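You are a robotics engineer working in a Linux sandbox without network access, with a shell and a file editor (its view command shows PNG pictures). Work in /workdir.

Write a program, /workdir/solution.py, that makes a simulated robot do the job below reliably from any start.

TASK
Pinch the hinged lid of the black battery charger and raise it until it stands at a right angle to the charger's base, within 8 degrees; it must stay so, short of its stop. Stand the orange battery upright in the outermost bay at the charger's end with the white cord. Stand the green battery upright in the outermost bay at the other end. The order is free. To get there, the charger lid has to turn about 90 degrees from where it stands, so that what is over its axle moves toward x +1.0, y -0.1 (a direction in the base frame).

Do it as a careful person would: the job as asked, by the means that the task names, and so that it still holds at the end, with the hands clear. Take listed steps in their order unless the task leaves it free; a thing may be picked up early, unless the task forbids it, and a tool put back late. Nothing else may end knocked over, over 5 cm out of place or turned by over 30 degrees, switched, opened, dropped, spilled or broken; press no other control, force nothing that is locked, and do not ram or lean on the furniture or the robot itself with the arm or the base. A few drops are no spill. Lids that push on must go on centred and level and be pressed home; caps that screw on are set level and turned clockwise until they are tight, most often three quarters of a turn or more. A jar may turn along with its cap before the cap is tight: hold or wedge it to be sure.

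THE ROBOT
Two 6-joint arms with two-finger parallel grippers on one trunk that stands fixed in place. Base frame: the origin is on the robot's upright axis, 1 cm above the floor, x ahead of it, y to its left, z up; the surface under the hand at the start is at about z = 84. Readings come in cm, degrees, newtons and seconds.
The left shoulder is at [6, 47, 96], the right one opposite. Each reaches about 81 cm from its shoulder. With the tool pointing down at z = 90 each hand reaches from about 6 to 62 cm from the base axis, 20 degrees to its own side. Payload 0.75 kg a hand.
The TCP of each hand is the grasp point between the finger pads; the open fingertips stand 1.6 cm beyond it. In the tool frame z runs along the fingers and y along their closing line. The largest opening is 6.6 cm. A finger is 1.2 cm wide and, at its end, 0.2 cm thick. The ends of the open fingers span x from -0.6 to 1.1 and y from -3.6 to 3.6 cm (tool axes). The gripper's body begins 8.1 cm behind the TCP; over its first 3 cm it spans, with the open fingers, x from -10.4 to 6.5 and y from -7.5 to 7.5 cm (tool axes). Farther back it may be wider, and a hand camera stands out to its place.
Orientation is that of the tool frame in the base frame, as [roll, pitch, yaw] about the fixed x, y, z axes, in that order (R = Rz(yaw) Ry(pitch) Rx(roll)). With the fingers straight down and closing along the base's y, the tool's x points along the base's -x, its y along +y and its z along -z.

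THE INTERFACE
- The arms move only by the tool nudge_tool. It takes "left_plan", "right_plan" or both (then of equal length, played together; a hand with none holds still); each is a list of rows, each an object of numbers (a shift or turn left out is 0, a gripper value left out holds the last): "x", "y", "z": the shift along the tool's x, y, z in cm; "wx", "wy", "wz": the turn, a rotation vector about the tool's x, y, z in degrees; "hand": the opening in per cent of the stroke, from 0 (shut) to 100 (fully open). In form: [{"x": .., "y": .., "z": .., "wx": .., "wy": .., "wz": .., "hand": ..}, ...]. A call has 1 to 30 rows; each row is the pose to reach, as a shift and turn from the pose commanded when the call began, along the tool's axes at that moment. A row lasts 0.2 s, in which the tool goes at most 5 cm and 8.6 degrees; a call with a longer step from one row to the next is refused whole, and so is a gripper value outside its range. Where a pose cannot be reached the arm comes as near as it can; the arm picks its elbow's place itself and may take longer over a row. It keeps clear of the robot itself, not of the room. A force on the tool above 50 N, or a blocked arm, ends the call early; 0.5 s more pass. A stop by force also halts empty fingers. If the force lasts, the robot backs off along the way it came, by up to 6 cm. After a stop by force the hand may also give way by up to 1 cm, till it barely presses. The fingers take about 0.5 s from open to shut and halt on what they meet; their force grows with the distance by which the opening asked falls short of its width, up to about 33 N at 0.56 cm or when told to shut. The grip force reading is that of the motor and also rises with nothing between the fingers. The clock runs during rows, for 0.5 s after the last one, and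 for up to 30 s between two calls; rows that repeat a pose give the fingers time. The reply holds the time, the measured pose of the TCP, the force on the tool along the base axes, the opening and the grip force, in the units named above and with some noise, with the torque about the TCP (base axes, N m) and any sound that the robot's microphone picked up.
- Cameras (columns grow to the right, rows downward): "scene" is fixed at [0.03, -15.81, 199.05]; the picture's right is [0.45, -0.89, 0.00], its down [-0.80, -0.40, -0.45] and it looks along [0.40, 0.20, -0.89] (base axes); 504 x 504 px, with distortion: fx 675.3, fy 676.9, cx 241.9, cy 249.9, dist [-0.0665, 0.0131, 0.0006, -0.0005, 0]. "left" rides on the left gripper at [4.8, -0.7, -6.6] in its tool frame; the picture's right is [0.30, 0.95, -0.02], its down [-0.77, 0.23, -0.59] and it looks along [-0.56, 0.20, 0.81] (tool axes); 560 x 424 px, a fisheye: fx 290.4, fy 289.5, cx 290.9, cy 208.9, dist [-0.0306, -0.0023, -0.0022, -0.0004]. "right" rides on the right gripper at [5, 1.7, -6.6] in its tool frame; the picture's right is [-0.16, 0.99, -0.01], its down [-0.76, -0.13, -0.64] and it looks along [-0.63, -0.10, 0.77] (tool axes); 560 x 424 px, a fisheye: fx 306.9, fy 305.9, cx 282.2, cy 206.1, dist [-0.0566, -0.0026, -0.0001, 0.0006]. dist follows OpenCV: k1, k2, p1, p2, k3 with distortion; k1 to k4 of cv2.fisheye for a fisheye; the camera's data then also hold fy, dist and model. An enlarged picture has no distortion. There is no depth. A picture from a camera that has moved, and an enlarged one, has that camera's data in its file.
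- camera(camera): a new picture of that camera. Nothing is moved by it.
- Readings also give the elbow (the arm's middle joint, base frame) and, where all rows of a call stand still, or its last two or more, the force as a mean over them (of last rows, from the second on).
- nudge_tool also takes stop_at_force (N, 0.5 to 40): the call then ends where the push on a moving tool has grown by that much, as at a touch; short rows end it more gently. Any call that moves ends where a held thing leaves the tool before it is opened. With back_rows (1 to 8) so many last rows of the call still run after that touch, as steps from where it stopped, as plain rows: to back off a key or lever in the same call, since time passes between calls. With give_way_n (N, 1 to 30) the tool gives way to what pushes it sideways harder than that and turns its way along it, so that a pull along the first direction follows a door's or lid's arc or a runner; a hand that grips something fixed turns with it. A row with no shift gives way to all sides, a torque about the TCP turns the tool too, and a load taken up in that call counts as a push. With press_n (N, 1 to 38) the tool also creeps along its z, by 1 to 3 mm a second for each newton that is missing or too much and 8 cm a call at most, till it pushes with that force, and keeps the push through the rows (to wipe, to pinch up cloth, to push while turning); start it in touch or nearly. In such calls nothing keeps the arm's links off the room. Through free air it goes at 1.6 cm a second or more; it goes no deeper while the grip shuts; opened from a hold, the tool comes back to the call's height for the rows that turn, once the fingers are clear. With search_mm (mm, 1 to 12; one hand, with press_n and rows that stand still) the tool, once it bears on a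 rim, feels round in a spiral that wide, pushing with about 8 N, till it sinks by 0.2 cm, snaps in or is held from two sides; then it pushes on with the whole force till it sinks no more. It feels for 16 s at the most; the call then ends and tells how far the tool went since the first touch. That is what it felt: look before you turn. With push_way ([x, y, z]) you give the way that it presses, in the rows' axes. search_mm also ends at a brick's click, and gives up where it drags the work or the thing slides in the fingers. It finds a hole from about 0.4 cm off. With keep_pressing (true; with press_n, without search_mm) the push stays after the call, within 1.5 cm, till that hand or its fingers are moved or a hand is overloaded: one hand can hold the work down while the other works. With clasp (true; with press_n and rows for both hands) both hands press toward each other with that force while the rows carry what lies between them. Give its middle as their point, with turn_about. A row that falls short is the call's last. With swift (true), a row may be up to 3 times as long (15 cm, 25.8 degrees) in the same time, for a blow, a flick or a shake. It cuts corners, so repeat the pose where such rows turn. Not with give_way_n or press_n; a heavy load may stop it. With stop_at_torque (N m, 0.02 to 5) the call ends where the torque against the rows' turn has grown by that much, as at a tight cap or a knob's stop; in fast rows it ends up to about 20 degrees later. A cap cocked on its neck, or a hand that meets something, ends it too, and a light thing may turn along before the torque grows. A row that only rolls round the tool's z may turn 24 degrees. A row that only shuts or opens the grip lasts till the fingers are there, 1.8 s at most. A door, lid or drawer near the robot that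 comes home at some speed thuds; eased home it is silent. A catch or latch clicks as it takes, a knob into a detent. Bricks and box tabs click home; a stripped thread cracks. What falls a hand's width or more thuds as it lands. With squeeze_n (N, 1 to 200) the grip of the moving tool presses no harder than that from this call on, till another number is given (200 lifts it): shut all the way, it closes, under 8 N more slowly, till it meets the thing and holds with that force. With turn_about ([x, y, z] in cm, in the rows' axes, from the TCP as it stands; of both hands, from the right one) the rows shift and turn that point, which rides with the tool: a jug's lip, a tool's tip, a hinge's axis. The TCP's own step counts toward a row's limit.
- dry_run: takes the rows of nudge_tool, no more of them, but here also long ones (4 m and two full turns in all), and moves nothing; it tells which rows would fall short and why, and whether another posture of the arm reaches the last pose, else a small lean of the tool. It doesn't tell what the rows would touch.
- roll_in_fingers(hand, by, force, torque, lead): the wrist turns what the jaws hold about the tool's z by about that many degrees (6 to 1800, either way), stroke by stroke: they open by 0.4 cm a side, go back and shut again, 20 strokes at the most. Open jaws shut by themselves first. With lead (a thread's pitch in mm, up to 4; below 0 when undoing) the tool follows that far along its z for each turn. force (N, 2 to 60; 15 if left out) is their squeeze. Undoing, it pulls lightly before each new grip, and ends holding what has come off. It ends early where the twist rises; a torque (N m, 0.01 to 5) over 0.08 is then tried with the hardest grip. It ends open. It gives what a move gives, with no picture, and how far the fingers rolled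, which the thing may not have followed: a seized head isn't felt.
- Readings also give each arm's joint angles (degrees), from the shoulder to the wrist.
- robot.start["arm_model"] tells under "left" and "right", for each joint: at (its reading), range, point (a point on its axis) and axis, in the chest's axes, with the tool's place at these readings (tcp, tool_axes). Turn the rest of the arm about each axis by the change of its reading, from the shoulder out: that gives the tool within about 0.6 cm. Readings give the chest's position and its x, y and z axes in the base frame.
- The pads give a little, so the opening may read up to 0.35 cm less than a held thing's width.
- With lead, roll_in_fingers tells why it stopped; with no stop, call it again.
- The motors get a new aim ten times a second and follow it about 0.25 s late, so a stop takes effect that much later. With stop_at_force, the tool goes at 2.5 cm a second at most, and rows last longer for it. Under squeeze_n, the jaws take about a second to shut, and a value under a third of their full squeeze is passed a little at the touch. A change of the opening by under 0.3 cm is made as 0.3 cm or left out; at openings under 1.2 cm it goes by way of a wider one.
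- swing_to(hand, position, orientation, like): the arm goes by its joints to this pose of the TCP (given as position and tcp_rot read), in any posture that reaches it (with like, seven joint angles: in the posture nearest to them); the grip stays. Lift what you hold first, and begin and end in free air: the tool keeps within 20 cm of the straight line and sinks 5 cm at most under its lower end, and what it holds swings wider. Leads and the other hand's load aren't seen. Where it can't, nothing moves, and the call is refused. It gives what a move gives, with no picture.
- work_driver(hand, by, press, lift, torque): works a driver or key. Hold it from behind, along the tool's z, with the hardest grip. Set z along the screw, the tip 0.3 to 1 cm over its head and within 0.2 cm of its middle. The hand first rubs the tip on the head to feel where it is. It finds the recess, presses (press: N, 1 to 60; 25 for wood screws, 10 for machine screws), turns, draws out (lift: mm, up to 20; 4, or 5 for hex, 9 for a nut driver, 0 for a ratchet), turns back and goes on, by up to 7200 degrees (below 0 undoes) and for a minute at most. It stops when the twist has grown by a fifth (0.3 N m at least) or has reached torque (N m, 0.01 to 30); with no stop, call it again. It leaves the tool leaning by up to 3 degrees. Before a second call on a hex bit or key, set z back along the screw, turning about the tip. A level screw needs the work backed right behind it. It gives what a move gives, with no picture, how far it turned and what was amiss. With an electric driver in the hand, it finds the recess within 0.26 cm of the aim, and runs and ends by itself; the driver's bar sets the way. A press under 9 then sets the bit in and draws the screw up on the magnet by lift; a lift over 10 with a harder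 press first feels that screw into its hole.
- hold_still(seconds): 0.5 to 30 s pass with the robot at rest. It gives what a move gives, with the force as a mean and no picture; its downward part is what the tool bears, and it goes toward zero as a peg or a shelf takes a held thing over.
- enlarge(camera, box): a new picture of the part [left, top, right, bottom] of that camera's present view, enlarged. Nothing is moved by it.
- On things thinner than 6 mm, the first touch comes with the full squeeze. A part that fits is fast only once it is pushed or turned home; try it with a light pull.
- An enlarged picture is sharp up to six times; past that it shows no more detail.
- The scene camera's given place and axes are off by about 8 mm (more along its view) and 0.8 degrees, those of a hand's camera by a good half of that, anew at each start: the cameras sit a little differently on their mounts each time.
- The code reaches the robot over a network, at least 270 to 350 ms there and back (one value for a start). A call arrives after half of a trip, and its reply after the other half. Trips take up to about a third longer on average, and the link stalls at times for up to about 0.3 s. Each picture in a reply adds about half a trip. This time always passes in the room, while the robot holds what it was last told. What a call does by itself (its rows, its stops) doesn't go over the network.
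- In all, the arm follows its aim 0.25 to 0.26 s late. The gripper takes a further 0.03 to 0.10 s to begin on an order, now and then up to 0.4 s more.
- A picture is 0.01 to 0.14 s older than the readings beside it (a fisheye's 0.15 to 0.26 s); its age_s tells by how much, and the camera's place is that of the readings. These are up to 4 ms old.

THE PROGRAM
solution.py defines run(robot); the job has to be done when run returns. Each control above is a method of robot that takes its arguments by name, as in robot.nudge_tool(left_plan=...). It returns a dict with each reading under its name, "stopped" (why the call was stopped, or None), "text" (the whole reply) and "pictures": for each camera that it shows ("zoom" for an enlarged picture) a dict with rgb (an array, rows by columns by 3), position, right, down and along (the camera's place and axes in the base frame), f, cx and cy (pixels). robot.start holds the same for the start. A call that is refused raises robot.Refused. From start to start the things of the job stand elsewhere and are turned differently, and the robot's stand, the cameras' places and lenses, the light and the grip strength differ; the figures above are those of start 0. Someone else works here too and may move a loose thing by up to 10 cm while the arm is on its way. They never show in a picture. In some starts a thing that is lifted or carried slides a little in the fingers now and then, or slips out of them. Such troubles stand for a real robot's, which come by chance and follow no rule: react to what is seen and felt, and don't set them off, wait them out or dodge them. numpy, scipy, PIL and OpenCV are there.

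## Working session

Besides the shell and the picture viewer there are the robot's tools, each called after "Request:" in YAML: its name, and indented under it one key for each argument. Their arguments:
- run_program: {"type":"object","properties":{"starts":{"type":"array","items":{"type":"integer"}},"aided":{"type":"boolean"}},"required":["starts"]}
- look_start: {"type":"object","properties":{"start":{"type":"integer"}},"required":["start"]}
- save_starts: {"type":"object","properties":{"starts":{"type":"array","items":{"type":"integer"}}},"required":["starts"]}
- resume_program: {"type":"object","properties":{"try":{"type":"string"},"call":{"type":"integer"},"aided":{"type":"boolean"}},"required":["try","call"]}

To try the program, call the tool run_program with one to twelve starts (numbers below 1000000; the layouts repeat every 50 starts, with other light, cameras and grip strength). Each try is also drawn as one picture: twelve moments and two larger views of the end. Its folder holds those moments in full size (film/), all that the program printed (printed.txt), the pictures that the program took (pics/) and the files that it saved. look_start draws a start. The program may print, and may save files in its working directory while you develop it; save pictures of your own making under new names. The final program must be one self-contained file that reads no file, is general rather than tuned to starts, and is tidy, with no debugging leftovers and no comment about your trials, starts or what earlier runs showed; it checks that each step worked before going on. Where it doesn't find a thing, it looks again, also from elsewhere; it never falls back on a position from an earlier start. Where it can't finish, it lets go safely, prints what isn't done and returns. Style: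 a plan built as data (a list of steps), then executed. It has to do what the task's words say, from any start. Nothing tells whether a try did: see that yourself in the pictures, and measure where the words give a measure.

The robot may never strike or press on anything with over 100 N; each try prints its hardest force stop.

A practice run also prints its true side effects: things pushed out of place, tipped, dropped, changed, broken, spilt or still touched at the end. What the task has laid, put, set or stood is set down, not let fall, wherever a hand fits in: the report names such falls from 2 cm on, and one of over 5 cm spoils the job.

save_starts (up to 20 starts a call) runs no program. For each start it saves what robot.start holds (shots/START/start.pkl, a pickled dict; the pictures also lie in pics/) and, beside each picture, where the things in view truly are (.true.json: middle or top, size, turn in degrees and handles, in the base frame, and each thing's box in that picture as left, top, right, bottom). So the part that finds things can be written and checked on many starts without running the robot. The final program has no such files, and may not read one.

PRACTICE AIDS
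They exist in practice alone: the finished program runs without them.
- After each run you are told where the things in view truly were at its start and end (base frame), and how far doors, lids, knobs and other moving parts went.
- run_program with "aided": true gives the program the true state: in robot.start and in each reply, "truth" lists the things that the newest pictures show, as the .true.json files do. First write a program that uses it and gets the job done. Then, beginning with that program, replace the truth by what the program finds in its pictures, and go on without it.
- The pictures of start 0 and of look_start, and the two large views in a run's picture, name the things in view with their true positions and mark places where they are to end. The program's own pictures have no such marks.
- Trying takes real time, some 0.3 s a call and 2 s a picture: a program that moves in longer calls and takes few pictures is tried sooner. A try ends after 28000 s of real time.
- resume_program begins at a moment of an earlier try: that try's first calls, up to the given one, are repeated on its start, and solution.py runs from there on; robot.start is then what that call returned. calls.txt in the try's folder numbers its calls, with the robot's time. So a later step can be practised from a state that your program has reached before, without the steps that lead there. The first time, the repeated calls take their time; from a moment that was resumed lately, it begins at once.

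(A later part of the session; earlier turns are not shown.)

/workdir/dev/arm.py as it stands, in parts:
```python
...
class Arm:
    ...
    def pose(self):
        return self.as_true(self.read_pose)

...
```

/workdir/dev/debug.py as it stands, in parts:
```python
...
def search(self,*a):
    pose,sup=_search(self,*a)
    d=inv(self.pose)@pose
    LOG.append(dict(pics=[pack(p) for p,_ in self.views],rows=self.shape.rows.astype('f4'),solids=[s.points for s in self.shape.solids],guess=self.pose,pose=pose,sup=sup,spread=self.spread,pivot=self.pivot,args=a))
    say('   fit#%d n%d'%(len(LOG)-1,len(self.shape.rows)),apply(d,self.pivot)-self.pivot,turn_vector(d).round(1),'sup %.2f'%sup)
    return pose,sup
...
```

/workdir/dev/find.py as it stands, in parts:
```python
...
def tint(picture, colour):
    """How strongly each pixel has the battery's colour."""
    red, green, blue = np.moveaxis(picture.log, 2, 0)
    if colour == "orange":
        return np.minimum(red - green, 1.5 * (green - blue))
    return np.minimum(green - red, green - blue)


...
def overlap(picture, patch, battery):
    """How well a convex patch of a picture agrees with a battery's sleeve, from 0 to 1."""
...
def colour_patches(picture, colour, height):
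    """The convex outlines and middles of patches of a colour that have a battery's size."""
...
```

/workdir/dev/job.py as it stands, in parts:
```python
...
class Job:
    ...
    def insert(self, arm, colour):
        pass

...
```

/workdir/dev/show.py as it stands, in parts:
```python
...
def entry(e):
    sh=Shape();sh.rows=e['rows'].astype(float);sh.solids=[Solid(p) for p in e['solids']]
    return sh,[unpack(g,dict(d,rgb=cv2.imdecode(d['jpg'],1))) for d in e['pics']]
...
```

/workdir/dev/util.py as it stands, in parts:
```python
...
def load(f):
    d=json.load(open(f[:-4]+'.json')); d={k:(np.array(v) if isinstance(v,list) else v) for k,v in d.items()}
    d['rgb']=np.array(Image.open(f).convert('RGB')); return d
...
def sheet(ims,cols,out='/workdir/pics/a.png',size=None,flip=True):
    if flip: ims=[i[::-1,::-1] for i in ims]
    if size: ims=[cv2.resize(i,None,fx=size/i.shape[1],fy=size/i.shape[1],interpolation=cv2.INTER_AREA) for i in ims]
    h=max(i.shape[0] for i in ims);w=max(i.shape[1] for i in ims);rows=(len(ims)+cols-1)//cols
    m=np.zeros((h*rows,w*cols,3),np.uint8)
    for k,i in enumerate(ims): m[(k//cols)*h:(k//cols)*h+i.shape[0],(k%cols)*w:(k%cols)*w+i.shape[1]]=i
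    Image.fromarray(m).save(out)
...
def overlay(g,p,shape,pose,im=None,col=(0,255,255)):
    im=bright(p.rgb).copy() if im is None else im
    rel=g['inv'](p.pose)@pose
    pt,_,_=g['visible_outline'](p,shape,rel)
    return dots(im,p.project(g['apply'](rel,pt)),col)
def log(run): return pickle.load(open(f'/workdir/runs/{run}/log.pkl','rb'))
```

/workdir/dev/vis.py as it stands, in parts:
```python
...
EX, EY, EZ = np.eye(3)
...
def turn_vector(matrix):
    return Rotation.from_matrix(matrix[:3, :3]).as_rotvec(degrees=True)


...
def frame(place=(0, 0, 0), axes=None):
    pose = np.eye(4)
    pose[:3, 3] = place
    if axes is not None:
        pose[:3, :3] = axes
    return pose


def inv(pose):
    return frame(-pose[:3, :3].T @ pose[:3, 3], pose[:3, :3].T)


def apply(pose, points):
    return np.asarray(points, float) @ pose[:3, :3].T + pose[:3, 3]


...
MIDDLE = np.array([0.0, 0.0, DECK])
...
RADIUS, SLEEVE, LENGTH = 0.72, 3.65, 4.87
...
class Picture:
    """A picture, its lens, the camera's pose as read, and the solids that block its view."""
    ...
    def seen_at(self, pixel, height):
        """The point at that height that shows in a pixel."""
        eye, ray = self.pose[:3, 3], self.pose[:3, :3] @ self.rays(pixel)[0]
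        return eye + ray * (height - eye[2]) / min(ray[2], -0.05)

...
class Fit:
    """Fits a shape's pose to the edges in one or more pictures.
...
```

```bash
cd /workdir && cat dev/job.py dev/debug.py dev/e8.py dev/show.py
```

```text
# ---------------------------------------------------------------- the job

ROUGH, NEAR, FINE = (2.5, 2.5, 2.5, 3.5, 3.5, 3.5), (1, 1, 1, 2.5, 2.5, 2.5), (0.3, 0.3, 0.3, 1, 1, 1)
CARRY_HEIGHT = DECK + 1.3


class Job:
    """What is known of the things, and the skills that handle them."""

    def __init__(self, robot):
        readings = dict(robot.start)
        self.arms = [Arm(robot, name, readings) for name in ("left", "right")]
        self.scene = SceneCamera(robot)
        self.charger, self.cord_side, self.lid = None, None, 0.0
        self.batteries, self.placed = {}, set()

    def other(self, arm):
        return self.arms[arm is self.arms[0]]

    def bay(self, colour):
        side = self.cord_side if colour == "orange" else -self.cord_side
        return self.charger @ frame((0, side * OUTER_BAY, BAY_FLOOR))

    def battery_points(self, without=None):
        return np.vstack([np.zeros((0, 3))] + [apply(pose, battery_wire())
                         for colour, pose in self.batteries.items() if colour != without])

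    # ------------------------------------------------------------ seeing

    def overlook(self, arm, charger, target=MIDDLE):
        arm.move(charger @ arm.facing(np.array([-23, 20 * arm.side, 28]), np.array(target)), 4.0)

    def find_charger(self):
        self.park()
        for camera in (self.scene, *self.arms):
            if camera is not self.scene:
                self.overlook(camera, frame((np.mean(AREA_X), 0, ROUGH_TABLE)))
            shape = charger_shape(self.lid)
            for guess in charger_candidates(camera.look(), shape)[:3]:
                picture = camera.look(apply(guess, MIDDLE), 14)
                pose, support = Fit(shape, [picture], guess, (1.5, 1.5, 1.5, 2, 2, 6), MIDDLE).search()
                if support > 0.38:
                    self.charger = levelled(picture, pose)
                    return
        raise Trouble("the charger is not in view")

    def sight(self, arm, spread, bay=None):
        """Looks at the charger to learn where the hand truly is; returns the picture."""
        if bay is None:
            shape = charger_shape(self.lid)
            picture = arm.look(apply(self.charger, (0, 0, 4 + self.lid / 45)), 10)
        else:
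            shape = base_shape()
            picture = arm.look(apply((bay + self.charger) / 2, (-1, 0, DECK)), 8)
        other = self.other(arm)
        picture.block(other.solids(other.gap), other.pose, 0.25)
        hands = picture.blockers
        for battery in self.batteries.values():
            picture.block([Solid(battery_wire())], battery, 0.1)
        for trial in (spread, NEAR, ROUGH):
            pose, support = Fit(shape, [picture], self.charger, trial, MIDDLE).search(
                *((60, 4) if trial == FINE else (200, 10)))
            if support > 0.43:
                arm.is_at(self.charger @ inv(pose) @ arm.pose)
                picture.pose, picture.blockers = arm.pose @ arm.mount, hands
                return picture
        raise Trouble("the charger is not where it was")

    def view_charger(self):
        for arm in self.arms:
            self.overlook(arm, self.charger)
            if arm.mount_support < 0.8:
                arm.calibrate()
        return [self.sight(arm, ROUGH) for arm in self.arms]

    def survey(self):
        """Finds the charger, the angle of its lid, and which batteries stand in their bays."""
        if self.charger is None:
            self.find_charger()
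        try:
            pictures = self.view_charger()
        except Trouble:
            self.find_charger()
            pictures = self.view_charger()
        self.lid, _ = lid_angle(pictures, self.charger)
        self.cord_side = -1
        self.placed = set()
        for picture in pictures:
            picture.block(base_shape().solids, self.charger, 0.03)
        for colour in LEAST_TINT:
            bay = self.bay(colour)
            pose, support = Fit(battery_shape(), pictures, bay, (0.1, 0.1, 0.5, 3, 3, 0), EZ).search(30, 4, 0.1)
            if (support > 0.35 and norm((pose - bay)[:3, 3]) < 0.5
                    and any(has_colour(picture, pose, colour) for picture in pictures)):
                self.batteries[colour] = pose
                self.placed.add(colour)

    def lookouts(self, colour):
        """Brings the cameras, one after the other, to where they see the table."""
        place = self.batteries.get(colour, self.bay(colour))
        arms = sorted(self.arms, key=lambda arm: -arm.side * (place - self.charger)[1, 3])
        for targets in (((0, 0, DECK), (-15, 13, 0)), ((0, 22, 0),)):
            for arm, (x, y, z) in product(arms, targets):
                self.overlook(arm, self.charger, (x, y * arm.side, z))
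                yield arm
            self.park()
            yield self.scene

    def find_battery(self, colour):
        table = self.charger[2, 3]
        for camera in self.lookouts(colour):
            for _, guess in distinct(battery_guesses(camera.look(), colour, table), 3, 180):
                pose = battery_in(camera.look(apply(guess, SLEEVE / 2 * EZ), 5), colour, table)
                if pose is not None:
                    self.batteries[colour] = at_rest(pose)
                    return True
        self.batteries.pop(colour, None)
        return False

    def fit_battery(self, colour, pictures, spread, tilt):
        pose, support = Fit(battery_shape(), pictures, self.batteries[colour],
                            (spread, spread, spread, tilt, tilt, 0), GRIP_HEIGHT * EZ).search(100, 8, 0.1)
        if support < 0.4 or not any(has_colour(picture, pose, colour) for picture in pictures):
            raise Trouble(f"the {colour} battery is not where it was")
        return pose

    # ------------------------------------------------------------ the lid

    def lid_is_upright(self):
        return abs(self.lid - 90) < 4.5

    def raise_lid(self):
        for colour in LEAST_TINT:
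            if colour not in self.placed:
                self.find_battery(colour)
        lifter, lift, holder, hold = choose_lid_grips(
            self.arms, self.charger, self.cord_side, apply(inv(self.charger), self.battery_points()))

        def steadying(back):
            return self.charger @ steadying_pose(holder, *hold, back)

        def pinching(lid, back=0):
            return self.charger @ backed(pinch_pose(lifter, *lift, lid), back)

        holder.move(raised(steadying(8), 6))
        self.sight(holder, NEAR)
        holder.move(steadying(3), 1.5)
        self.sight(holder, FINE)
        holder.grip(0, 20)
        holder.move(raised(steadying(0), 0.4), 0.8)
        holder.settle(raised(steadying(0), 0.4), 0.2)
        holder.move(steadying(0), 0.5, learn=0)
        push = 2.0 * (0.55 * unit((holder.shoulder - self.charger[:3, 3]) * [1, 1, 0]) - EZ)
        holder.push(push)

        lifter.move(pinching(self.lid, 6), gap=4.5)
        self.sight(lifter, NEAR)
        lifter.move(pinching(self.lid, 2.5), 1.5, gap=2.2)
        self.sight(lifter, FINE)
        lifter.move(pinching(self.lid), 0.8)
        lifter.settle(pinching(self.lid))
        lifter.grip(0, 6)
        if 0.3 < lifter.gap < 0.9:
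            arc = np.linspace(self.lid, 91, int(abs(91 - self.lid) / 2.5) + 2)[1:]
            for part in np.array_split(arc, len(arc) // 10 + 1):
                lifter.follow([pinching(lid) for lid in part], learn=0.4)
                self.lid = part[-1]
        lifter.grip(2.0)
        lifter.lag = Arm.LAG.copy()
        lifter.move(pinching(self.lid, 3), 0.6)
        lifter.move(pinching(self.lid, 9), gap=Arm.STROKE)
        self.overlook(lifter, self.charger)
        holder.push(-push)
        holder.move(steadying(3), 1.0)
        holder.move(raised(steadying(8), 6), gap=Arm.STROKE)

    # ------------------------------------------------------------ the batteries

    def is_placed(self, colour):
        return colour in self.placed

    def place(self, colour):
        if abs(self.lid - 90) > 12:
            raise Trouble("the lid is in the way")
        if not self.find_battery(colour):
            raise Trouble(f"the {colour} battery is not in view")
        bay = self.bay(colour)
        obstacles = np.vstack([apply(self.charger, wire(charger_shape(self.lid).solids)),
                               apply(self.charger @ lid_turn(self.lid), lid_shape().rows[::4, :3]),
                               self.battery_points(colour)])
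        arm, pick, put = choose_battery_grips(self.arms, self.batteries[colour], bay, obstacles)
        watcher = self.other(arm)
        watcher.move(watcher.home, 4.0)
        self.pick(arm, colour, pick)
        arm.move(raised(arm.pose, CARRY_HEIGHT), 1.0)
        arm.move(bay @ frame((-6.5, arm.side, CARRY_HEIGHT - BAY_FLOOR)) @ put, 2.0)
        post = bay @ watcher.facing(np.array([-9, 20 * watcher.side, 12]), 3 * EZ)
        watcher.move(raised(backed(post, 5), 5), 4.0)
        self.measure(arm, colour, NEAR)
        self.hover(arm, bay @ frame((-2, 0, 0)), 1.1)
        watcher.move(post)
        self.measure(arm, colour, FINE)
        self.insert(arm, colour)
        arm.grip(2.4)
        arm.held = None
        arm.move(raised(backed(arm.pose, 2), 2), 0.7)
        arm.move(raised(backed(arm.pose, 6), 4), gap=Arm.STROKE)

    def pick(self, arm, colour, grip):
        arm.move(raised(backed(self.batteries[colour] @ grip, 7), 4))
        for back, step, spread in ((7, 3.0, 1.5), (3, 1.5, 0.5), (0, 0.8, 0.25)):
            arm.move(backed(self.batteries[colour] @ grip, back), step, gap=4.0 if back < 7 else None)
            picture = arm.look(apply(self.batteries[colour], LENGTH / 2 * EZ), 4 + 2 * spread)
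            self.batteries[colour] = at_rest(self.fit_battery(colour, [picture], spread, 3))
        arm.settle(self.batteries[colour] @ grip)
        arm.grip(0, 30)
        if not 1.0 < arm.gap < 1.7:
            raise Trouble(f"the fingers missed the {colour} battery")
        arm.held = inv(grip)

    def measure(self, arm, colour, spread):
        """Finds from both hands' cameras how the held battery hangs over the charger."""
        self.batteries[colour] = arm.pose @ arm.held
        pictures = [self.sight(hand, spread, self.bay(colour)) for hand in (arm, self.other(arm))]
        for picture in pictures:
            picture.block(base_shape().solids, self.charger, 0.03)
        self.batteries[colour] = arm.pose @ arm.held
        self.batteries[colour] = self.fit_battery(colour, pictures, 0.4, 6)
        arm.held = inv(arm.pose) @ self.batteries[colour]

    def aim(self, arm, bay):
        """The held battery's foot, its way down by the shoulder alone, its height over the deck,
        and by how much it would miss the bay's mouth."""
        foot = (arm.pose @ arm.held)[:3, 3]
        down, way = arm.way_down(foot), apply(bay, (DECK - BAY_FLOOR) * EZ) - foot
        return foot, down, -way[2], way + way[2] * down

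    def hover(self, arm, bay, height):
        """Brings the held battery upright over a place on the deck."""
        foot, down, now, miss = self.aim(arm, bay)
        upright = about(foot, turn_onto((arm.pose @ arm.held)[:3, 2], EZ))
        arm.move(frame(miss + (now - height) * down) @ upright @ arm.pose, 1.0)

    def creep(self, arm, bay, level):
        """Centres the held battery by small steps and sinks it to a level; False if it lands."""
        idle, lowest = 0.0, np.inf
        for _ in range(60):
            _, down, height, miss = self.aim(arm, bay)
            centred = norm(miss) < 0.04 + 0.2 * max(height - max(level, 0.3), 0) or height < -0.2
            if centred and height < level:
                return True
            if height < lowest - 0.1:
                idle, lowest = 0.0, height
            if idle > 0.75:
                return False
            sink = 0.15 if centred or height < 0.08 else 0.0
            idle += sink * (height < 0.2)
            sideways = 0 if norm(miss) < 0.025 else np.clip(0.7 * norm(miss), 0.04, 0.15)
            arm.push(sideways * unit(miss) + sink * down)
        return False

    def align(self, arm, colour):
        bay = self.bay(colour)
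        for _ in range(4):
            _, _, height, miss = self.aim(arm, bay)
            if height < 0.15 or norm(miss) > 0.8 or angle((arm.pose @ arm.held)[:3, 2], EZ) > 2.5:
                self.hover(arm, bay, 0.9)
            self.creep(arm, bay, 0.7)
            self.measure(arm, colour, FINE)
            if norm(self.aim(arm, bay)[3]) < 0.07:
                return

    def insert(self, arm, colour):
        pass

    # ------------------------------------------------------------ getting clear

    def let_go(self):
        for arm in self.arms:
            arm.grip(min(arm.gap + 1.5, Arm.STROKE))
            arm.held = None
            if arm.pose[2, 3] < ROUGH_TABLE + 18:
                arm.move(raised(backed(arm.pose, 4), 1), 1.0)
                arm.move(raised(backed(arm.pose, 4), 8), gap=Arm.STROKE)
        self.park()

    def park(self):
        for arm in self.arms:
            arm.swing_home()
            if arm.mount_support < 0.8:
                arm.calibrate()


def at_rest(battery):
    """A battery's measured pose, made exactly upright or level about the place of the grip."""
    axes = np.eye(3) if battery[2, 2] > 0.7 else lying(0 * EZ, heading(battery[:3, 2]))[:3, :3]
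    return frame(apply(battery, GRIP_HEIGHT * EZ), axes) @ frame(-GRIP_HEIGHT * EZ)


Step = namedtuple("Step", "goal action check arguments")

PLAN = [
    Step("raise the lid to a right angle", Job.raise_lid, Job.lid_is_upright, ()),
    Step("stand the orange battery in the bay at the cord's end", Job.place, Job.is_placed, ("orange",)),
    Step("stand the green battery in the bay at the other end", Job.place, Job.is_placed, ("green",)),
]
ATTEMPTS = 3


def run(robot):
    job, attempts, open_steps = Job(robot), Counter(), PLAN
    while attempts[None] < ATTEMPTS:
        step = None
        try:
            job.survey()
            open_steps = [step for step in PLAN if not step.check(job, *step.arguments)]
            step = next((step for step in open_steps if attempts[step] < ATTEMPTS), None)
            if step is None:
                break
            step.action(job, *step.arguments)
        except (Trouble, robot.Refused) as trouble:
            print("Trouble:", trouble)
            job.let_go()
        attempts[step] += 1
    job.park()
    for step in open_steps:
        print("Not done:", step.goal)


import pickle, time
np.set_printoptions(precision=2, suppress=True, linewidth=200)
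LOG=[];TXT=open('trace.txt','w');STATE={}
def say(*a): print(*a,file=TXT,flush=True)
def pack(pic):
    return dict(jpg=cv2.imencode('.jpg',pic.rgb,[1,97])[1],position=pic.pose[:3,3],right=pic.pose[:3,0],down=pic.pose[:3,1],along=pic.pose[:3,2],f=pic.focal[0],fy=pic.focal[1],cx=pic.centre[0],cy=pic.centre[1],model=pic.lens,dist=pic.dist,blockers=[(s.points,m) for s,m in pic.blockers])
_search=Fit.search
def search(self,*a):
    pose,sup=_search(self,*a)
    d=inv(self.pose)@pose
    LOG.append(dict(pics=[pack(p) for p,_ in self.views],rows=self.shape.rows.astype('f4'),solids=[s.points for s in self.shape.solids],guess=self.pose,pose=pose,sup=sup,spread=self.spread,pivot=self.pivot,args=a))
    say('   fit#%d n%d'%(len(LOG)-1,len(self.shape.rows)),apply(d,self.pivot)-self.pivot,turn_vector(d).round(1),'sup %.2f'%sup)
    return pose,sup
Fit.search=search
def wrap(cls,name,after):
    f=getattr(cls,name)
    def g(self,*a,**k):
        r=f(self,*a,**k);after(self,r,*a);return r
    setattr(cls,name,g)
def truth(job):
    T=job.arms[0].readings.get('truth',[])
    return [(t['name'][:9],t.get('now',t['centre']),t.get('tilt')) for t in T if t['name'] in('battery charger','charger lid','rechargeable battery')]
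wrap(Job,'survey',lambda j,r:say('SURVEY t',j.arms[0].readings['t'],j.charger[:3,3],'yaw %.1f lid %.1f'%(heading(j.charger[:3,0]),j.lid),j.placed,'cord',j.cord_side,[(a.offset,turn_vector(a.skew).round(1)) for a in j.arms]) or STATE.update(job=j))
wrap(Job,'find_battery',lambda j,r,c:say('FOUND',c,r and ((inv(j.charger)@j.batteries[c])[:3,3],j.batteries[c][:3,2])))
wrap(Job,'pick',lambda j,r,a,*_:say('PICKED',a.name,a.gap,a.joints(a.read_pose).round(0)))
def _m(j,r,a,c,*_):
    _,_,h,m=j.aim(a,j.bay(c));b=a.pose@a.held
    say(' MEASURE t',a.readings['t'],c,'h %.2f'%h,'miss',m[:2].round(3)*10,'mm tilt %.1f'%angle(b[:3,2],EZ),'held',apply(a.held,GRIP_HEIGHT*EZ),a.held[:3,2],a.gap,truth(j))
wrap(Job,'measure',_m)
_creep=Job.creep
def creep(self,arm,bay,level):
    path=[];push=arm.push
    def p(*a): push(*a);_,_,h,m=self.aim(arm,bay);path.append('%.1f,%.1f,%.1f'%(m[0]*10,m[1]*10,h*10))
    arm.push=p
    try: r=_creep(self,arm,bay,level)
    finally: del arm.push
    say('  creep',level,r,len(path),' '.join(path));return r
Job.creep=creep
_run=run
def run(robot):
    t=time.time()
    try: _run(robot)
    finally:
        j=STATE.get('job');print('lid %.1f'%j.lid if j else '',j and j.placed,'wall %d'%(time.time()-t))
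        pickle.dump(LOG,open('log.pkl','wb'))


import pickle, time
np.set_printoptions(precision=2, suppress=True, linewidth=200)
LOG=[];TXT=open('trace.txt','w');STATE={}
def say(*a): print(*a,file=TXT,flush=True)
def pack(pic):
    return dict(jpg=cv2.imencode('.jpg',pic.rgb,[1,97])[1],position=pic.pose[:3,3],right=pic.pose[:3,0],down=pic.pose[:3,1],along=pic.pose[:3,2],f=pic.focal[0],fy=pic.focal[1],cx=pic.centre[0],cy=pic.centre[1],model=pic.lens,dist=pic.dist,blockers=[(s.points,m) for s,m in pic.blockers])
_search=Fit.search
def search(self,*a):
    pose,sup=_search(self,*a)
    d=inv(self.pose)@pose
    LOG.append(dict(pics=[pack(p) for p,_ in self.views],rows=self.shape.rows.astype('f4'),solids=[s.points for s in self.shape.solids],guess=self.pose,pose=pose,sup=sup,spread=self.spread,pivot=self.pivot,args=a))
    say('   fit#%d n%d'%(len(LOG)-1,len(self.shape.rows)),apply(d,self.pivot)-self.pivot,turn_vector(d).round(1),'sup %.2f'%sup)
    return pose,sup
Fit.search=search
def wrap(cls,name,after):
    f=getattr(cls,name)
    def g(self,*a,**k):
        r=f(self,*a,**k);after(self,r,*a);return r
    setattr(cls,name,g)
def truth(job):
    T=job.arms[0].readings.get('truth',[])
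    return [(t['name'][:9],t.get('now',t['centre']),t.get('tilt')) for t in T if t['name'] in('battery charger','charger lid','rechargeable battery')]
wrap(Job,'survey',lambda j,r:say('SURVEY t',j.arms[0].readings['t'],j.charger[:3,3],'yaw %.1f lid %.1f'%(heading(j.charger[:3,0]),j.lid),j.placed,'cord',j.cord_side,[(a.offset,turn_vector(a.skew).round(1)) for a in j.arms]) or STATE.update(job=j))
wrap(Job,'find_battery',lambda j,r,c:say('FOUND',c,r and ((inv(j.charger)@j.batteries[c])[:3,3],j.batteries[c][:3,2])))
wrap(Job,'pick',lambda j,r,a,*_:say('PICKED',a.name,a.gap,a.joints(a.read_pose).round(0)))
def _m(j,r,a,c,*_):
    _,_,h,m=j.aim(a,j.bay(c));b=a.pose@a.held
    say(' MEASURE t',a.readings['t'],c,'h %.2f'%h,'miss',m[:2].round(3)*10,'mm tilt %.1f'%angle(b[:3,2],EZ),'held',apply(a.held,GRIP_HEIGHT*EZ),a.held[:3,2],a.gap,truth(j))
wrap(Job,'measure',_m)
_creep=Job.creep
def creep(self,arm,bay,level):
    path=[];push=arm.push
    def p(*a): push(*a);_,_,h,m=self.aim(arm,bay);path.append('%.1f,%.1f,%.1f'%(m[0]*10,m[1]*10,h*10))
    arm.push=p
    try: r=_creep(self,arm,bay,level)
    finally: del arm.push
    say('  creep',level,r,len(path),' '.join(path));return r
Job.creep=creep
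_run=run
def run(robot):
    t=time.time()
    try: _run(robot)
    finally:
        j=STATE.get('job');print('lid %.1f'%j.lid if j else '',j and j.placed,'wall %d'%(time.time()-t))
        pickle.dump(LOG,open('log.pkl','wb'))

def insert(self,arm,colour):
    bay=self.bay(colour);rng=np.random.default_rng(1)
    for k in range(8):
        self.align(arm,colour)
        if k==0:self.measure(arm,colour,FINE)
        off=np.zeros(3) if k<3 or k>=7 else np.array([[.13,0,0],[-.13,0,0],[0,.13,0],[0,-.13,0]][k-3])
        ok=self.creep(arm,bay@frame(off),-.35)
        self.measure(arm,colour,FINE);say('RESULT',k,off,ok)
        if k==7:break
        arm.move(raised(arm.pose,1.2-self.aim(arm,bay)[2]),.5)
        while self.aim(arm,bay)[2]<.6: arm.push(.4*EZ)
        self.hover(arm,bay@frame((-1.5,0,0)),1.1)
    arm.move(raised(arm.pose,-1.8-self.aim(arm,bay)[2]),.4,learn=0)
Job.insert=insert
ATTEMPTS=1
import sys; sys.path.insert(0,'/workdir/dev')
from util import *
g={};exec(''.join(open(f'/workdir/dev/{n}.py').read() for n in('vis','hand','find','arm','plan','job')),g); globals().update({k:v for k,v in g.items() if not k.startswith('__')})
def entry(e):
    sh=Shape();sh.rows=e['rows'].astype(float);sh.solids=[Solid(p) for p in e['solids']]
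    return sh,[unpack(g,dict(d,rgb=cv2.imdecode(d['jpg'],1))) for d in e['pics']]
if __name__=='__main__':
    ims=[]
    for arg in sys.argv[3:]:
        run,ks=arg.split(':');L=log(run)
        for k in ks.split(','):
            e=L[int(k)];sh,ps=entry(e)
            for p in ps: ims.append(overlay(g,p,sh,e['pose']))
    sheet(ims,int(sys.argv[1]),size=int(sys.argv[2]))
```

```bash
cd /workdir && cat dev/util.py && ls runs && cat runs/011_start21/trace.txt | head -40 && ls runs/011_start21/pics | head -60 && python3 dev/show.py 3 480 011_start21:10,11,12
```

```text
import json,pickle,numpy as np,cv2
from PIL import Image
np.set_printoptions(precision=2, suppress=True, linewidth=170)
def load(f):
    d=json.load(open(f[:-4]+'.json')); d={k:(np.array(v) if isinstance(v,list) else v) for k,v in d.items()}
    d['rgb']=np.array(Image.open(f).convert('RGB')); return d
def start(s): return pickle.load(open(f'/workdir/shots/{s}/start.pkl','rb'))
def bright(rgb,g=.65): return (255*(rgb/255)**g).astype(np.uint8)
def dots(im,uv,col=(0,255,255),r=1):
    for u,v in uv: cv2.circle(im,(int(round(u)),int(round(v))),r,col,-1)
    return im
def sheet(ims,cols,out='/workdir/pics/a.png',size=None,flip=True):
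    if flip: ims=[i[::-1,::-1] for i in ims]
    if size: ims=[cv2.resize(i,None,fx=size/i.shape[1],fy=size/i.shape[1],interpolation=cv2.INTER_AREA) for i in ims]
    h=max(i.shape[0] for i in ims);w=max(i.shape[1] for i in ims);rows=(len(ims)+cols-1)//cols
    m=np.zeros((h*rows,w*cols,3),np.uint8)
    for k,i in enumerate(ims): m[(k//cols)*h:(k//cols)*h+i.shape[0],(k%cols)*w:(k%cols)*w+i.shape[1]]=i
    Image.fromarray(m).save(out)
def lib():
    g={}
    exec(open('/workdir/solution.py').read(),g); return g
def unpack(g,d):
    p=g['Picture'](d); p.blockers=[(g['Solid'](a),m) for a,m in d.get('blockers',[])]; return p
def overlay(g,p,shape,pose,im=None,col=(0,255,255)):
    im=bright(p.rgb).copy() if im is None else im
    rel=g['inv'](p.pose)@pose
    pt,_,_=g['visible_outline'](p,shape,rel)
    return dots(im,p.project(g['apply'](rel,pt)),col)
def log(run): return pickle.load(open(f'/workdir/runs/{run}/log.pkl','rb'))
003_start1
004_start4
005_start4
005_start9
006_start9
007_start11
007_start17
007_start2
007_start20
007_start21
007_start9
008_start11
008_start14
008_start2
008_start20
009_start1
009_start2
010_start1
011_start1
011_start21
   fit#0 n76 [ 0.32 -0.13 -0.21] [ 0.1  0.  -0. ] sup 0.91
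   fit#1 n76 [ 0.26  0.18 -0.51] [ 0.2 -0.  -0.3] sup 0.89
   fit#2 n1452 [-0.09  0.07  0.56] [-0.6 -0.4 -2.1] sup 0.77
   fit#3 n1452 [1.24 0.23 2.17] [ 2.8 -6.3 -2.3] sup 0.66
   fit#4 n1452 [-0.64  1.76  1.82] [ 4.   2.  -2.3] sup 0.65
   fit#5 n108 [-0.02 -0.09 -0.1 ] [ 3.6 -0.8 -0. ] sup 0.23
   fit#6 n108 [ 0.02  0.03 -0.2 ] [-1.3 -0.1  0. ] sup 0.31
SURVEY t 12.0 [55.49 -3.96 85.  ] yaw 4.0 lid 0.0 set() cord -1 [(array([ 0.25,  0.02, -0.99]), array([ 4.7,  2.9, -4.8])), (array([ 0.74, -0.97, -1.1 ]), array([ 3. ,  1.1, -3.9]))]
   fit#7 n108 [ 0.25  0.09 -0.1 ] [ 0.1 -0.8  0. ] sup 0.65
   fit#8 n108 [ 0.14 -0.04 -0.26] [ 1.6 -0.1  0. ] sup 0.25
   fit#9 n108 [-0.31  0.03 -0.71] [ 2.6  0.3 -0. ] sup 0.30
FOUND orange (array([ -9.85, -20.3 ,  -0.1 ]), array([0., 0., 1.]))
FOUND green False
   fit#10 n1452 [-3.22  1.5  -0.84] [-2.8  0.6 -2. ] sup 0.23
   fit#11 n1452 [-3.22  1.5  -0.84] [-2.8  0.6 -2. ] sup 0.23
   fit#12 n1452 [-3.14  1.42 -2.44] [ 9.   2.  -3.7] sup 0.39
   fit#13 n1452 [-0.02 -0.29  0.35] [-0.4 -0.2 -0.2] sup 0.66
   fit#14 n1452 [ 0.05 -0.06  0.03] [ 0.1 -0.  -0. ] sup 0.64
   fit#15 n108 [-0.   -0.03 -0.11] [ 1.5 -0.5  0. ] sup 0.29
   fit#16 n108 [-0.02  0.07 -0.08] [-3.  -1.5  0. ] sup 0.27
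SURVEY t 63.6 [55.49 -3.96 85.  ] yaw 4.0 lid 0.1 set() cord -1 [(array([ 0.26,  0.11, -1.19]), array([ 4.5,  3.3, -4.9])), (array([ 0.72, -0.89, -1.09]), array([ 3. ,  1.2, -4. ]))]
   fit#17 n1452 [-0.04  0.    0.04] [-0.1  0.1 -0.1] sup 0.67
   fit#18 n1452 [ 0.01  0.03 -0.  ] [-0.   0.2 -0.2] sup 0.64
   fit#19 n108 [ 0.02  0.01 -0.26] [-0.1  1.3  0. ] sup 0.29
   fit#20 n108 [-0.05  0.06 -0.17] [-1.8 -2.   0. ] sup 0.30
SURVEY t 78.4 [55.49 -3.96 85.  ] yaw 4.0 lid 0.1 set() cord -1 [(array([ 0.26,  0.07, -1.23]), array([ 4.4,  3.3, -4.9])), (array([ 0.69, -0.98, -1.16]), array([ 3. ,  1.1, -4.2]))]
   fit#21 n1452 [-0.    0.02 -0.02] [0.1 0.  0.1] sup 0.66
   fit#22 n1452 [0.06 0.01 0.01] [ 0.1 -0.1  0.1] sup 0.65
   fit#23 n108 [ 0.01 -0.08 -0.13] [ 3.7 -0.5 -0. ] sup 0.30
   fit#24 n108 [-0.02  0.08 -0.27] [-2.8 -0.8  0. ] sup 0.30
SURVEY t 93.1 [55.49 -3.96 85.  ] yaw 4.0 lid 0.2 set() cord -1 [(array([ 0.26,  0.11, -1.24]), array([ 4.4,  3.2, -4.9])), (array([ 0.63, -0.93, -1.11]), array([ 3. ,  1.2, -4.1]))]
000_left.json
000_left.png
000_right.json
000_right.png
000_scene.json
000_scene.png
002_left.json
002_left.png
004_right.json
004_right.png
005_scene.json
005_scene.png
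006_zoom.json
006_zoom.png
010_zoom.json
010_zoom.png
011_zoom.json
011_zoom.png
014_right.json
014_right.png
015_zoom.json
015_zoom.png
017_left.json
017_left.png
020_left.json
020_left.png
022_right.json
022_right.png
024_right.json
024_right.png
028_scene.json
028_scene.png
030_left.json
030_left.png
033_right.json
033_right.png
036_scene.json
036_scene.png
038_zoom.json
038_zoom.png
050_zoom.json
050_zoom.png
051_zoom.json
051_zoom.png
060_zoom.json
060_zoom.png
061_zoom.json
061_zoom.png
070_zoom.json
070_zoom.png
071_zoom.json
071_zoom.png
```

View /workdir/pics/a.png

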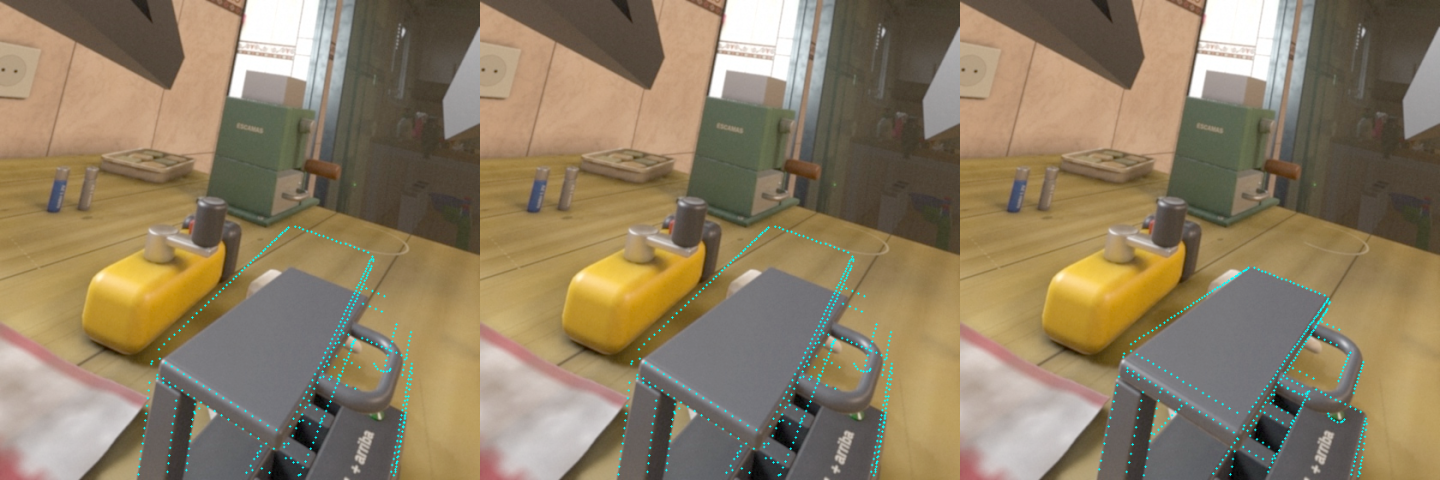

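```bash
cd /workdir && cat > /tmp/a.py <<'E'
import sys; sys.path.insert(0,'/workdir/dev')
from show import *
import time
L=log('011_start21');e=L[10];sh,ps=entry(e)
for sp,n in (((2.5,)*3+(3.5,)*3,600),((3,)*3+(5,)*3,400)):
    t=time.time();pose,sup=Fit(sh,ps,e['guess'],sp,MIDDLE).search(n,12);d=inv(e['guess'])@pose;print(apply(d,MIDDLE)-MIDDLE,turn_vector(d),sup,time.time()-t, (inv(pose)@ps[0].pose)[:3,3],(inv(e['guess'])@ps[0].pose)[:3,3])
ims=[overlay(g,ps[0],sh,pose),overlay(g,ps[0],sh,e['guess'])]
for n in ('017_left','030_left'):
    p=Picture(load(f'runs/011_start21/pics/{n}.png'));t=tint(p,'green');print(np.median(t),t.max())
    ims+= [p.rgb, cv2.applyColorMap(np.uint8(np.clip(t*400+128,0,255)),cv2.COLORMAP_JET)[:,:,::-1]]
sheet(ims,3,size=480)
print([ (t['name'],t['centre'],t.get('turn')) for t in json.load(open('shots/21/pics/000_scene.true.json'))])
E
python3 /tmp/a.py; ls shots/21 shots/21/pics
```

```text
[-3.11  1.33 -2.65] [ 7.02  2.01 -3.79] 0.5561624893024185 2.635089874267578 [-5.64 18.3  17.27] [-7.05 18.05 16.94]
[-3.11  1.32 -2.65] [ 7.02  2.   -3.82] 0.5519295220704684 2.0411295890808105 [-5.65 18.3  17.27] [-7.05 18.05 16.94]
-0.25023818 0.41486454
-0.22640896 0.41944408
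shots/21:
pics
start.pkl

shots/21/pics:
000_left.json
000_left.png
000_left.true.json
000_right.json
000_right.png
000_right.true.json
000_scene.json
000_scene.png
000_scene.true.jsonTraceback (most recent call last):
  File "/tmp/a.py", line 12, in <module>
    print([ (t['name'],t['centre'],t.get('turn')) for t in json.load(open('shots/21/pics/000_scene.true.json'))])
             ~^^^^^^^^
TypeError: string indices must be integers, not 'str'
```

View /workdir/pics/a.png

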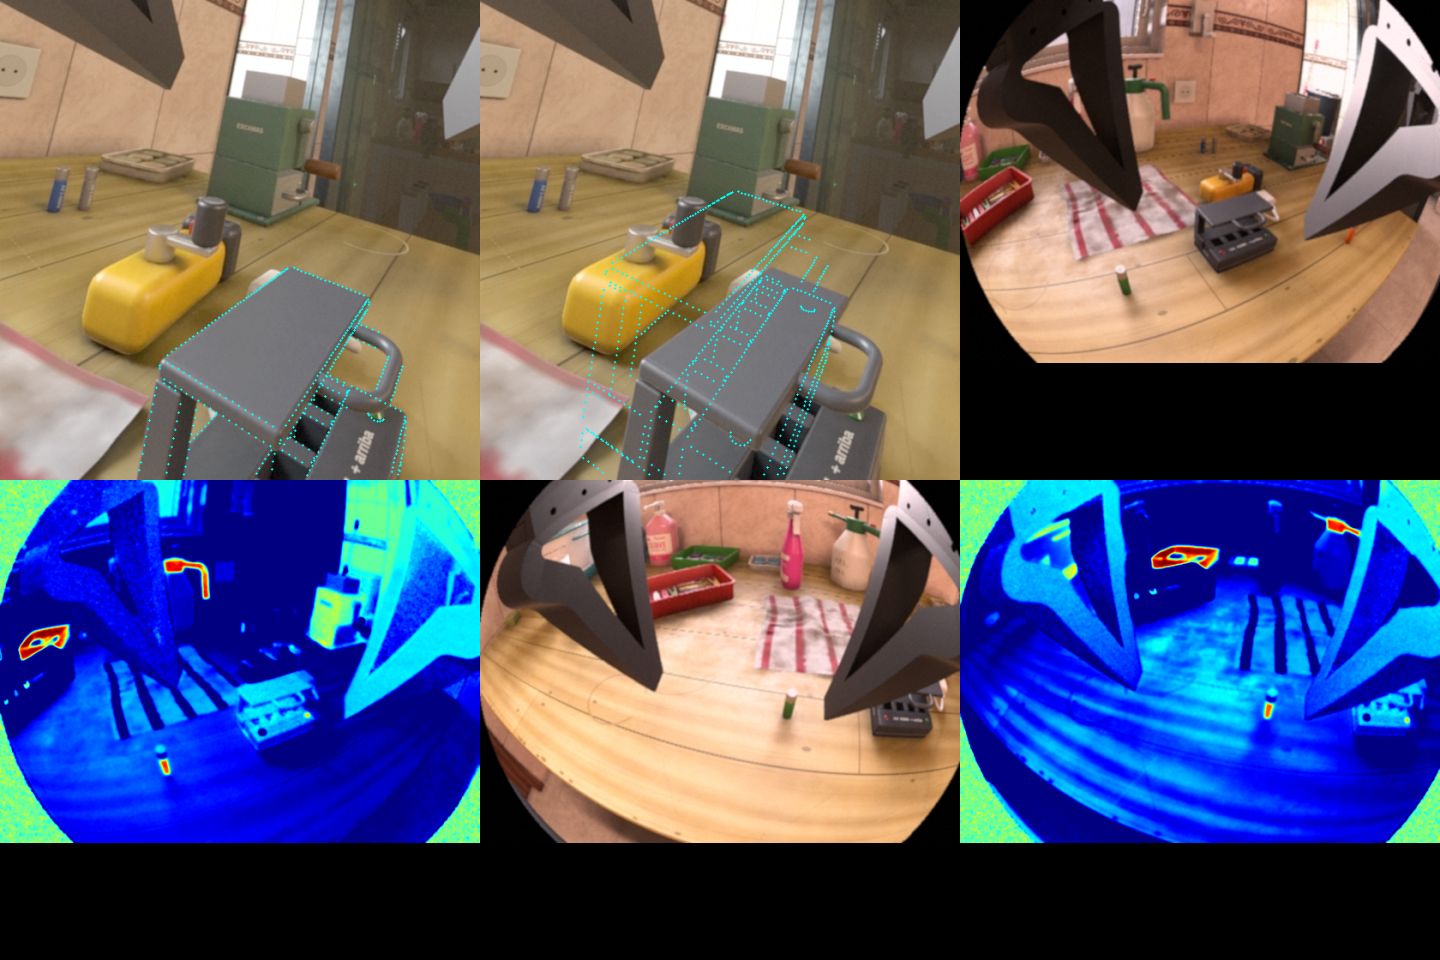

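```bash
cd /workdir && cat > /tmp/a.py <<'E'
import sys; sys.path.insert(0,'/workdir/dev')
from show import *
L=log('011_start21');e=L[3];sh,ps=entry(e)
p=Picture(load('runs/011_start21/pics/017_left.png'));z=Picture(load('runs/011_start21/pics/010_zoom.png'))
print(p.pose[:3,3],z.pose[:3,3])
p.pose=e['guess']@inv(e['pose'])@ps[0].pose
for patch,pixel in colour_patches(p,'green',86.5):
    middle=p.seen_at(pixel,85+SLEEVE/2);pose=frame(middle-SLEEVE/2*EZ)
    print(pixel,cv2.contourArea(patch),middle,overlap(p,patch,pose))
x,y=map(int,pixel)
c=p.rgb[y-25:y+25,x-25:x+25];t=tint(p,'green')[y-25:y+25,x-25:x+25]
print(t[12:38:2,18:33])
sheet([cv2.resize(c,None,fx=10,fy=10,interpolation=0)],1)
E
python3 /tmp/a.py
```

```text
[ 30.25  14.61 113.7 ] [ 30.6   14.49 112.85]Traceback (most recent call last):
  File "/tmp/a.py", line 10, in <module>
    x,y=map(int,pixel)
                ^^^^^
NameError: name 'pixel' is not defined
```

View /workdir/pics/a.png

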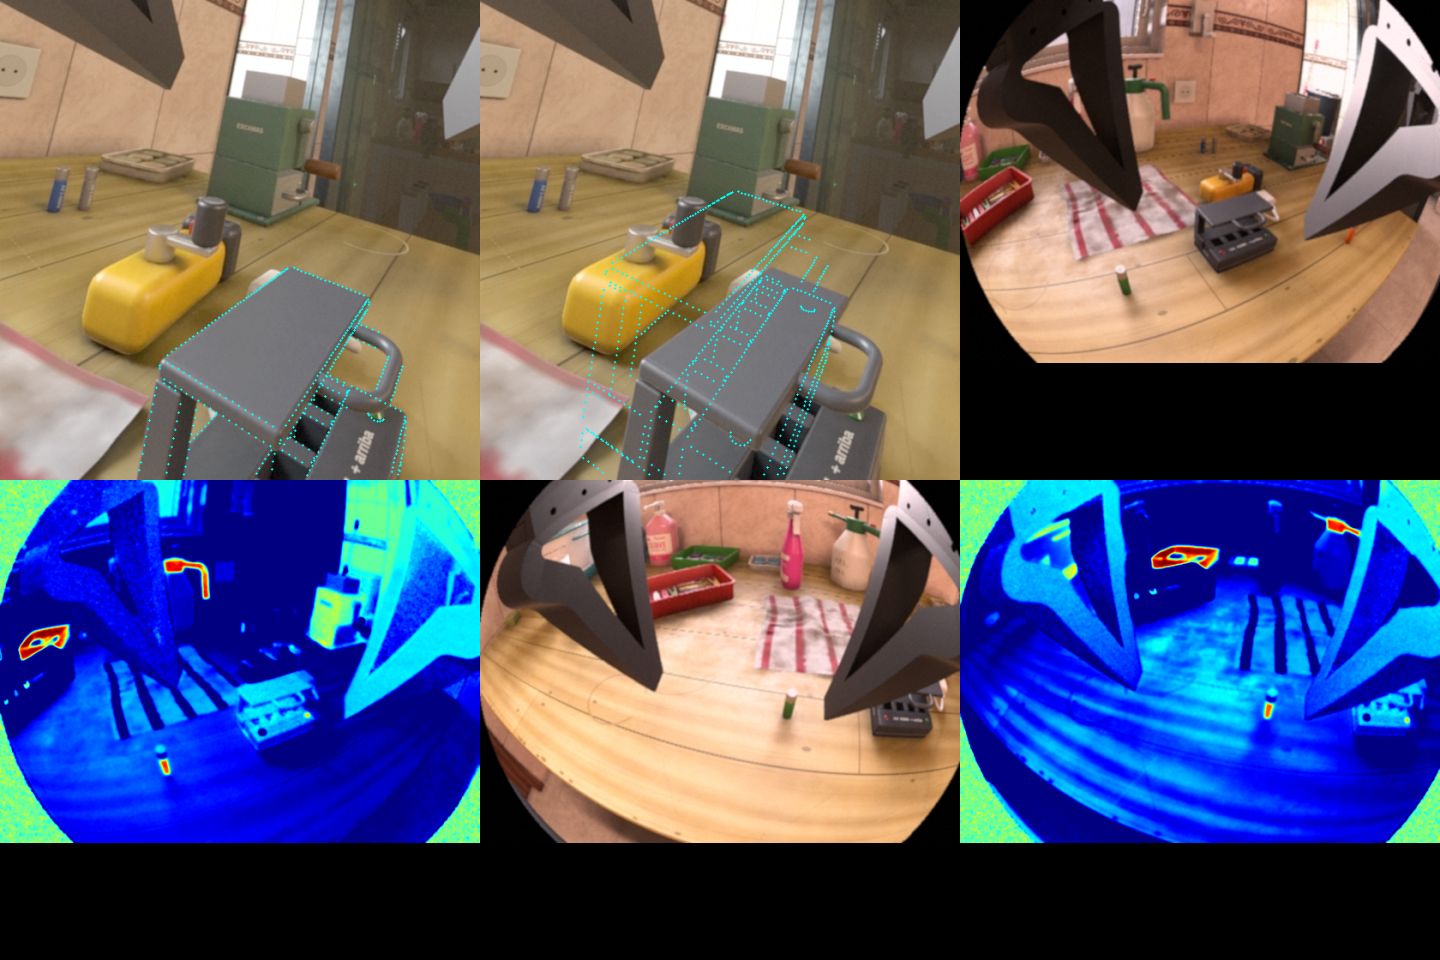

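```bash
cd /workdir && cat > /tmp/a.py <<'E'
import sys; sys.path.insert(0,'/workdir/dev')
from show import *
p=Picture(load('runs/011_start21/pics/017_left.png'))
x,y=559-int(164*560/480),423-int(283*560/480)
c=p.rgb[y-25:y+25,x-25:x+25];t=tint(p,'green')[y-25:y+25,x-25:x+25]
print(t[8:42:2,17:34]);print(c[22,17:34].T)
sheet([cv2.resize(c,None,fx=8,fy=8,interpolation=0)],1)
E
python3 /tmp/a.py
```

```text
[[-0.26 -0.27 -0.27 -0.27 -0.26 -0.25 -0.24 -0.23 -0.22 -0.22 -0.21 -0.21 -0.2  -0.2  -0.2  -0.19 -0.19]
 [-0.24 -0.24 -0.23 -0.22 -0.21 -0.2  -0.19 -0.19 -0.2  -0.2  -0.2  -0.2  -0.2  -0.2  -0.2  -0.2  -0.2 ]
 [-0.19 -0.15 -0.1  -0.05 -0.03 -0.03 -0.04 -0.08 -0.12 -0.15 -0.18 -0.19 -0.2  -0.2  -0.2  -0.2  -0.2 ]
 [-0.14 -0.06  0.04  0.11  0.15  0.15  0.12  0.07 -0.   -0.08 -0.14 -0.17 -0.18 -0.19 -0.2  -0.2  -0.2 ]
 [-0.13 -0.05  0.05  0.14  0.18  0.19  0.18  0.15  0.09  0.   -0.08 -0.14 -0.16 -0.18 -0.19 -0.2  -0.2 ]
 [-0.14 -0.07  0.02  0.11  0.18  0.2   0.19  0.17  0.13  0.07 -0.02 -0.09 -0.14 -0.17 -0.18 -0.19 -0.2 ]
 [-0.15 -0.1  -0.02  0.08  0.16  0.2   0.21  0.2   0.17  0.13  0.05 -0.03 -0.11 -0.15 -0.18 -0.19 -0.2 ]
 [-0.16 -0.13 -0.06  0.04  0.13  0.19  0.22  0.23  0.21  0.18  0.12  0.04 -0.06 -0.12 -0.16 -0.18 -0.19]
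 [-0.17 -0.15 -0.1  -0.02  0.08  0.16  0.21  0.23  0.23  0.21  0.17  0.11  0.02 -0.07 -0.13 -0.16 -0.18]
 [-0.18 -0.16 -0.13 -0.06  0.03  0.13  0.18  0.21  0.21  0.2   0.18  0.14  0.07 -0.02 -0.1  -0.15 -0.17]
 [-0.18 -0.17 -0.14 -0.1  -0.02  0.06  0.11  0.11  0.09  0.07  0.06  0.04  0.01 -0.04 -0.09 -0.14 -0.16]
 [-0.19 -0.18 -0.16 -0.14 -0.11 -0.08 -0.07 -0.1  -0.13 -0.16 -0.17 -0.17 -0.17 -0.17 -0.17 -0.17 -0.17]
 [-0.2  -0.19 -0.18 -0.18 -0.18 -0.19 -0.22 -0.25 -0.27 -0.29 -0.29 -0.29 -0.29 -0.27 -0.26 -0.24 -0.21]
 [-0.2  -0.2  -0.19 -0.19 -0.2  -0.23 -0.27 -0.29 -0.3  -0.3  -0.3  -0.3  -0.3  -0.3  -0.3  -0.28 -0.25]
 [-0.2  -0.2  -0.2  -0.2  -0.21 -0.23 -0.26 -0.27 -0.27 -0.25 -0.24 -0.23 -0.22 -0.21 -0.22 -0.23 -0.23]
 [-0.2  -0.2  -0.2  -0.19 -0.2  -0.21 -0.21 -0.2  -0.17 -0.15 -0.14 -0.13 -0.12 -0.12 -0.12 -0.13 -0.14]
 [-0.19 -0.19 -0.19 -0.19 -0.19 -0.19 -0.17 -0.15 -0.12 -0.11 -0.1  -0.1  -0.1  -0.1  -0.09 -0.1  -0.1 ]]
[[206 166 112  76  64  61  61  62  62  63  65  70  97 147 194 219 226]
 [172 142 102  80  77  79  79  81  81  78  76  74  89 126 163 179 183]
 [145 113  69  41  34  32  32  34  32  32  32  35  55  96 135 153 156]]
```

View /workdir/pics/a.png

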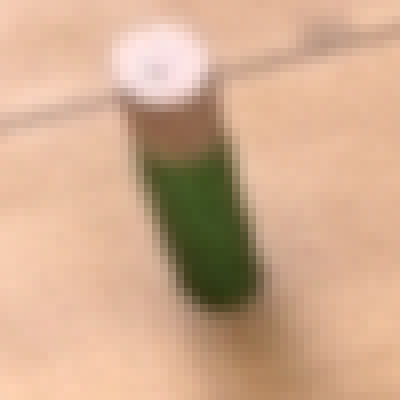

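```bash
cd /workdir && python3 -c "
import json;d=json.load(open('shots/21/pics/000_scene.true.json'));print(type(d),list(d)[:5] if isinstance(d,dict) else '');T=d['things'] if 'things' in d else d
for t in T: print(t)
" | cut -c1-260 | head -30
```

```text
<class 'dict'> ['time_s', 'things']
{'name': 'charger lid', 'centre': [55.7, -3.1, 93.0], 'handles': [[51.3, -3.4, 93.0]], 'moves': 'turns', 'axis': [-0.07, 1.0, 0.0], 'pivot': [58.5, -2.9, 93.0], 'now': -0.0, 'shut_open': [0.0, 100.0], 'box': [141, 213, 218, 301]}
{'name': 'rechargeable battery', 'centre': [51.7, 15.0, 88.3], 'size': [1.4, 1.4, 5.0], 'yaw': 113.0, 'tilt': 0, 'foot_top_z': [85.8, 90.8], 'box': [127, 396, 144, 414]}
{'name': 'first charger bay', 'top': [54.5, 0.4, 87.0], 'size': [1.6, 1.6], 'yaw': -86.0}
{'name': 'rechargeable battery', 'centre': [46.1, -24.0, 88.3], 'size': [1.4, 1.4, 5.0], 'yaw': 97.0, 'tilt': 0, 'foot_top_z': [85.8, 90.8], 'box': [312, 167, 326, 191]}
{'name': 'fourth charger bay', 'top': [55.0, -6.8, 87.0], 'size': [1.6, 1.6], 'yaw': -86.0}
{'name': 'battery charger', 'centre': [54.7, -3.2, 89.2], 'size': [11.0, 7.5, 6.8], 'yaw': -86.0, 'tilt': 0, 'foot_top_z': [85.8, 92.6], 'box': [141, 240, 233, 324]}
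{'name': 'battery charger cord', 'centre': [58.1, -7.6, 89.1], 'corners': [[61.5, -5.6, 88.1], [58.6, -2.9, 87.0], [54.9, -10.9, 89.4], [58.3, -12.9, 88.9]], 'top_z': 91.4, 'box': [154, 202, 221, 246]}
{'name': 'battery charger plug', 'centre': [61.3, -12.8, 87.9], 'size': [3.6, 4.0, 4.3], 'yaw': -86.0, 'tilt': 2, 'foot_top_z': [85.7, 90.2], 'box': [167, 175, 209, 210]}
{'name': 'torch crank', 'centre': [67.7, -9.1, 92.3], 'handles': [[66.2, -9.5, 93.4]], 'moves': 'turns', 'axis': [0.0, 0.0, -1.0], 'pivot': [69.7, -8.7, 90.0], 'now': 0.0, 'shut_open': [0.0, 360.0], 'box': [105, 168, 146, 193]}
```

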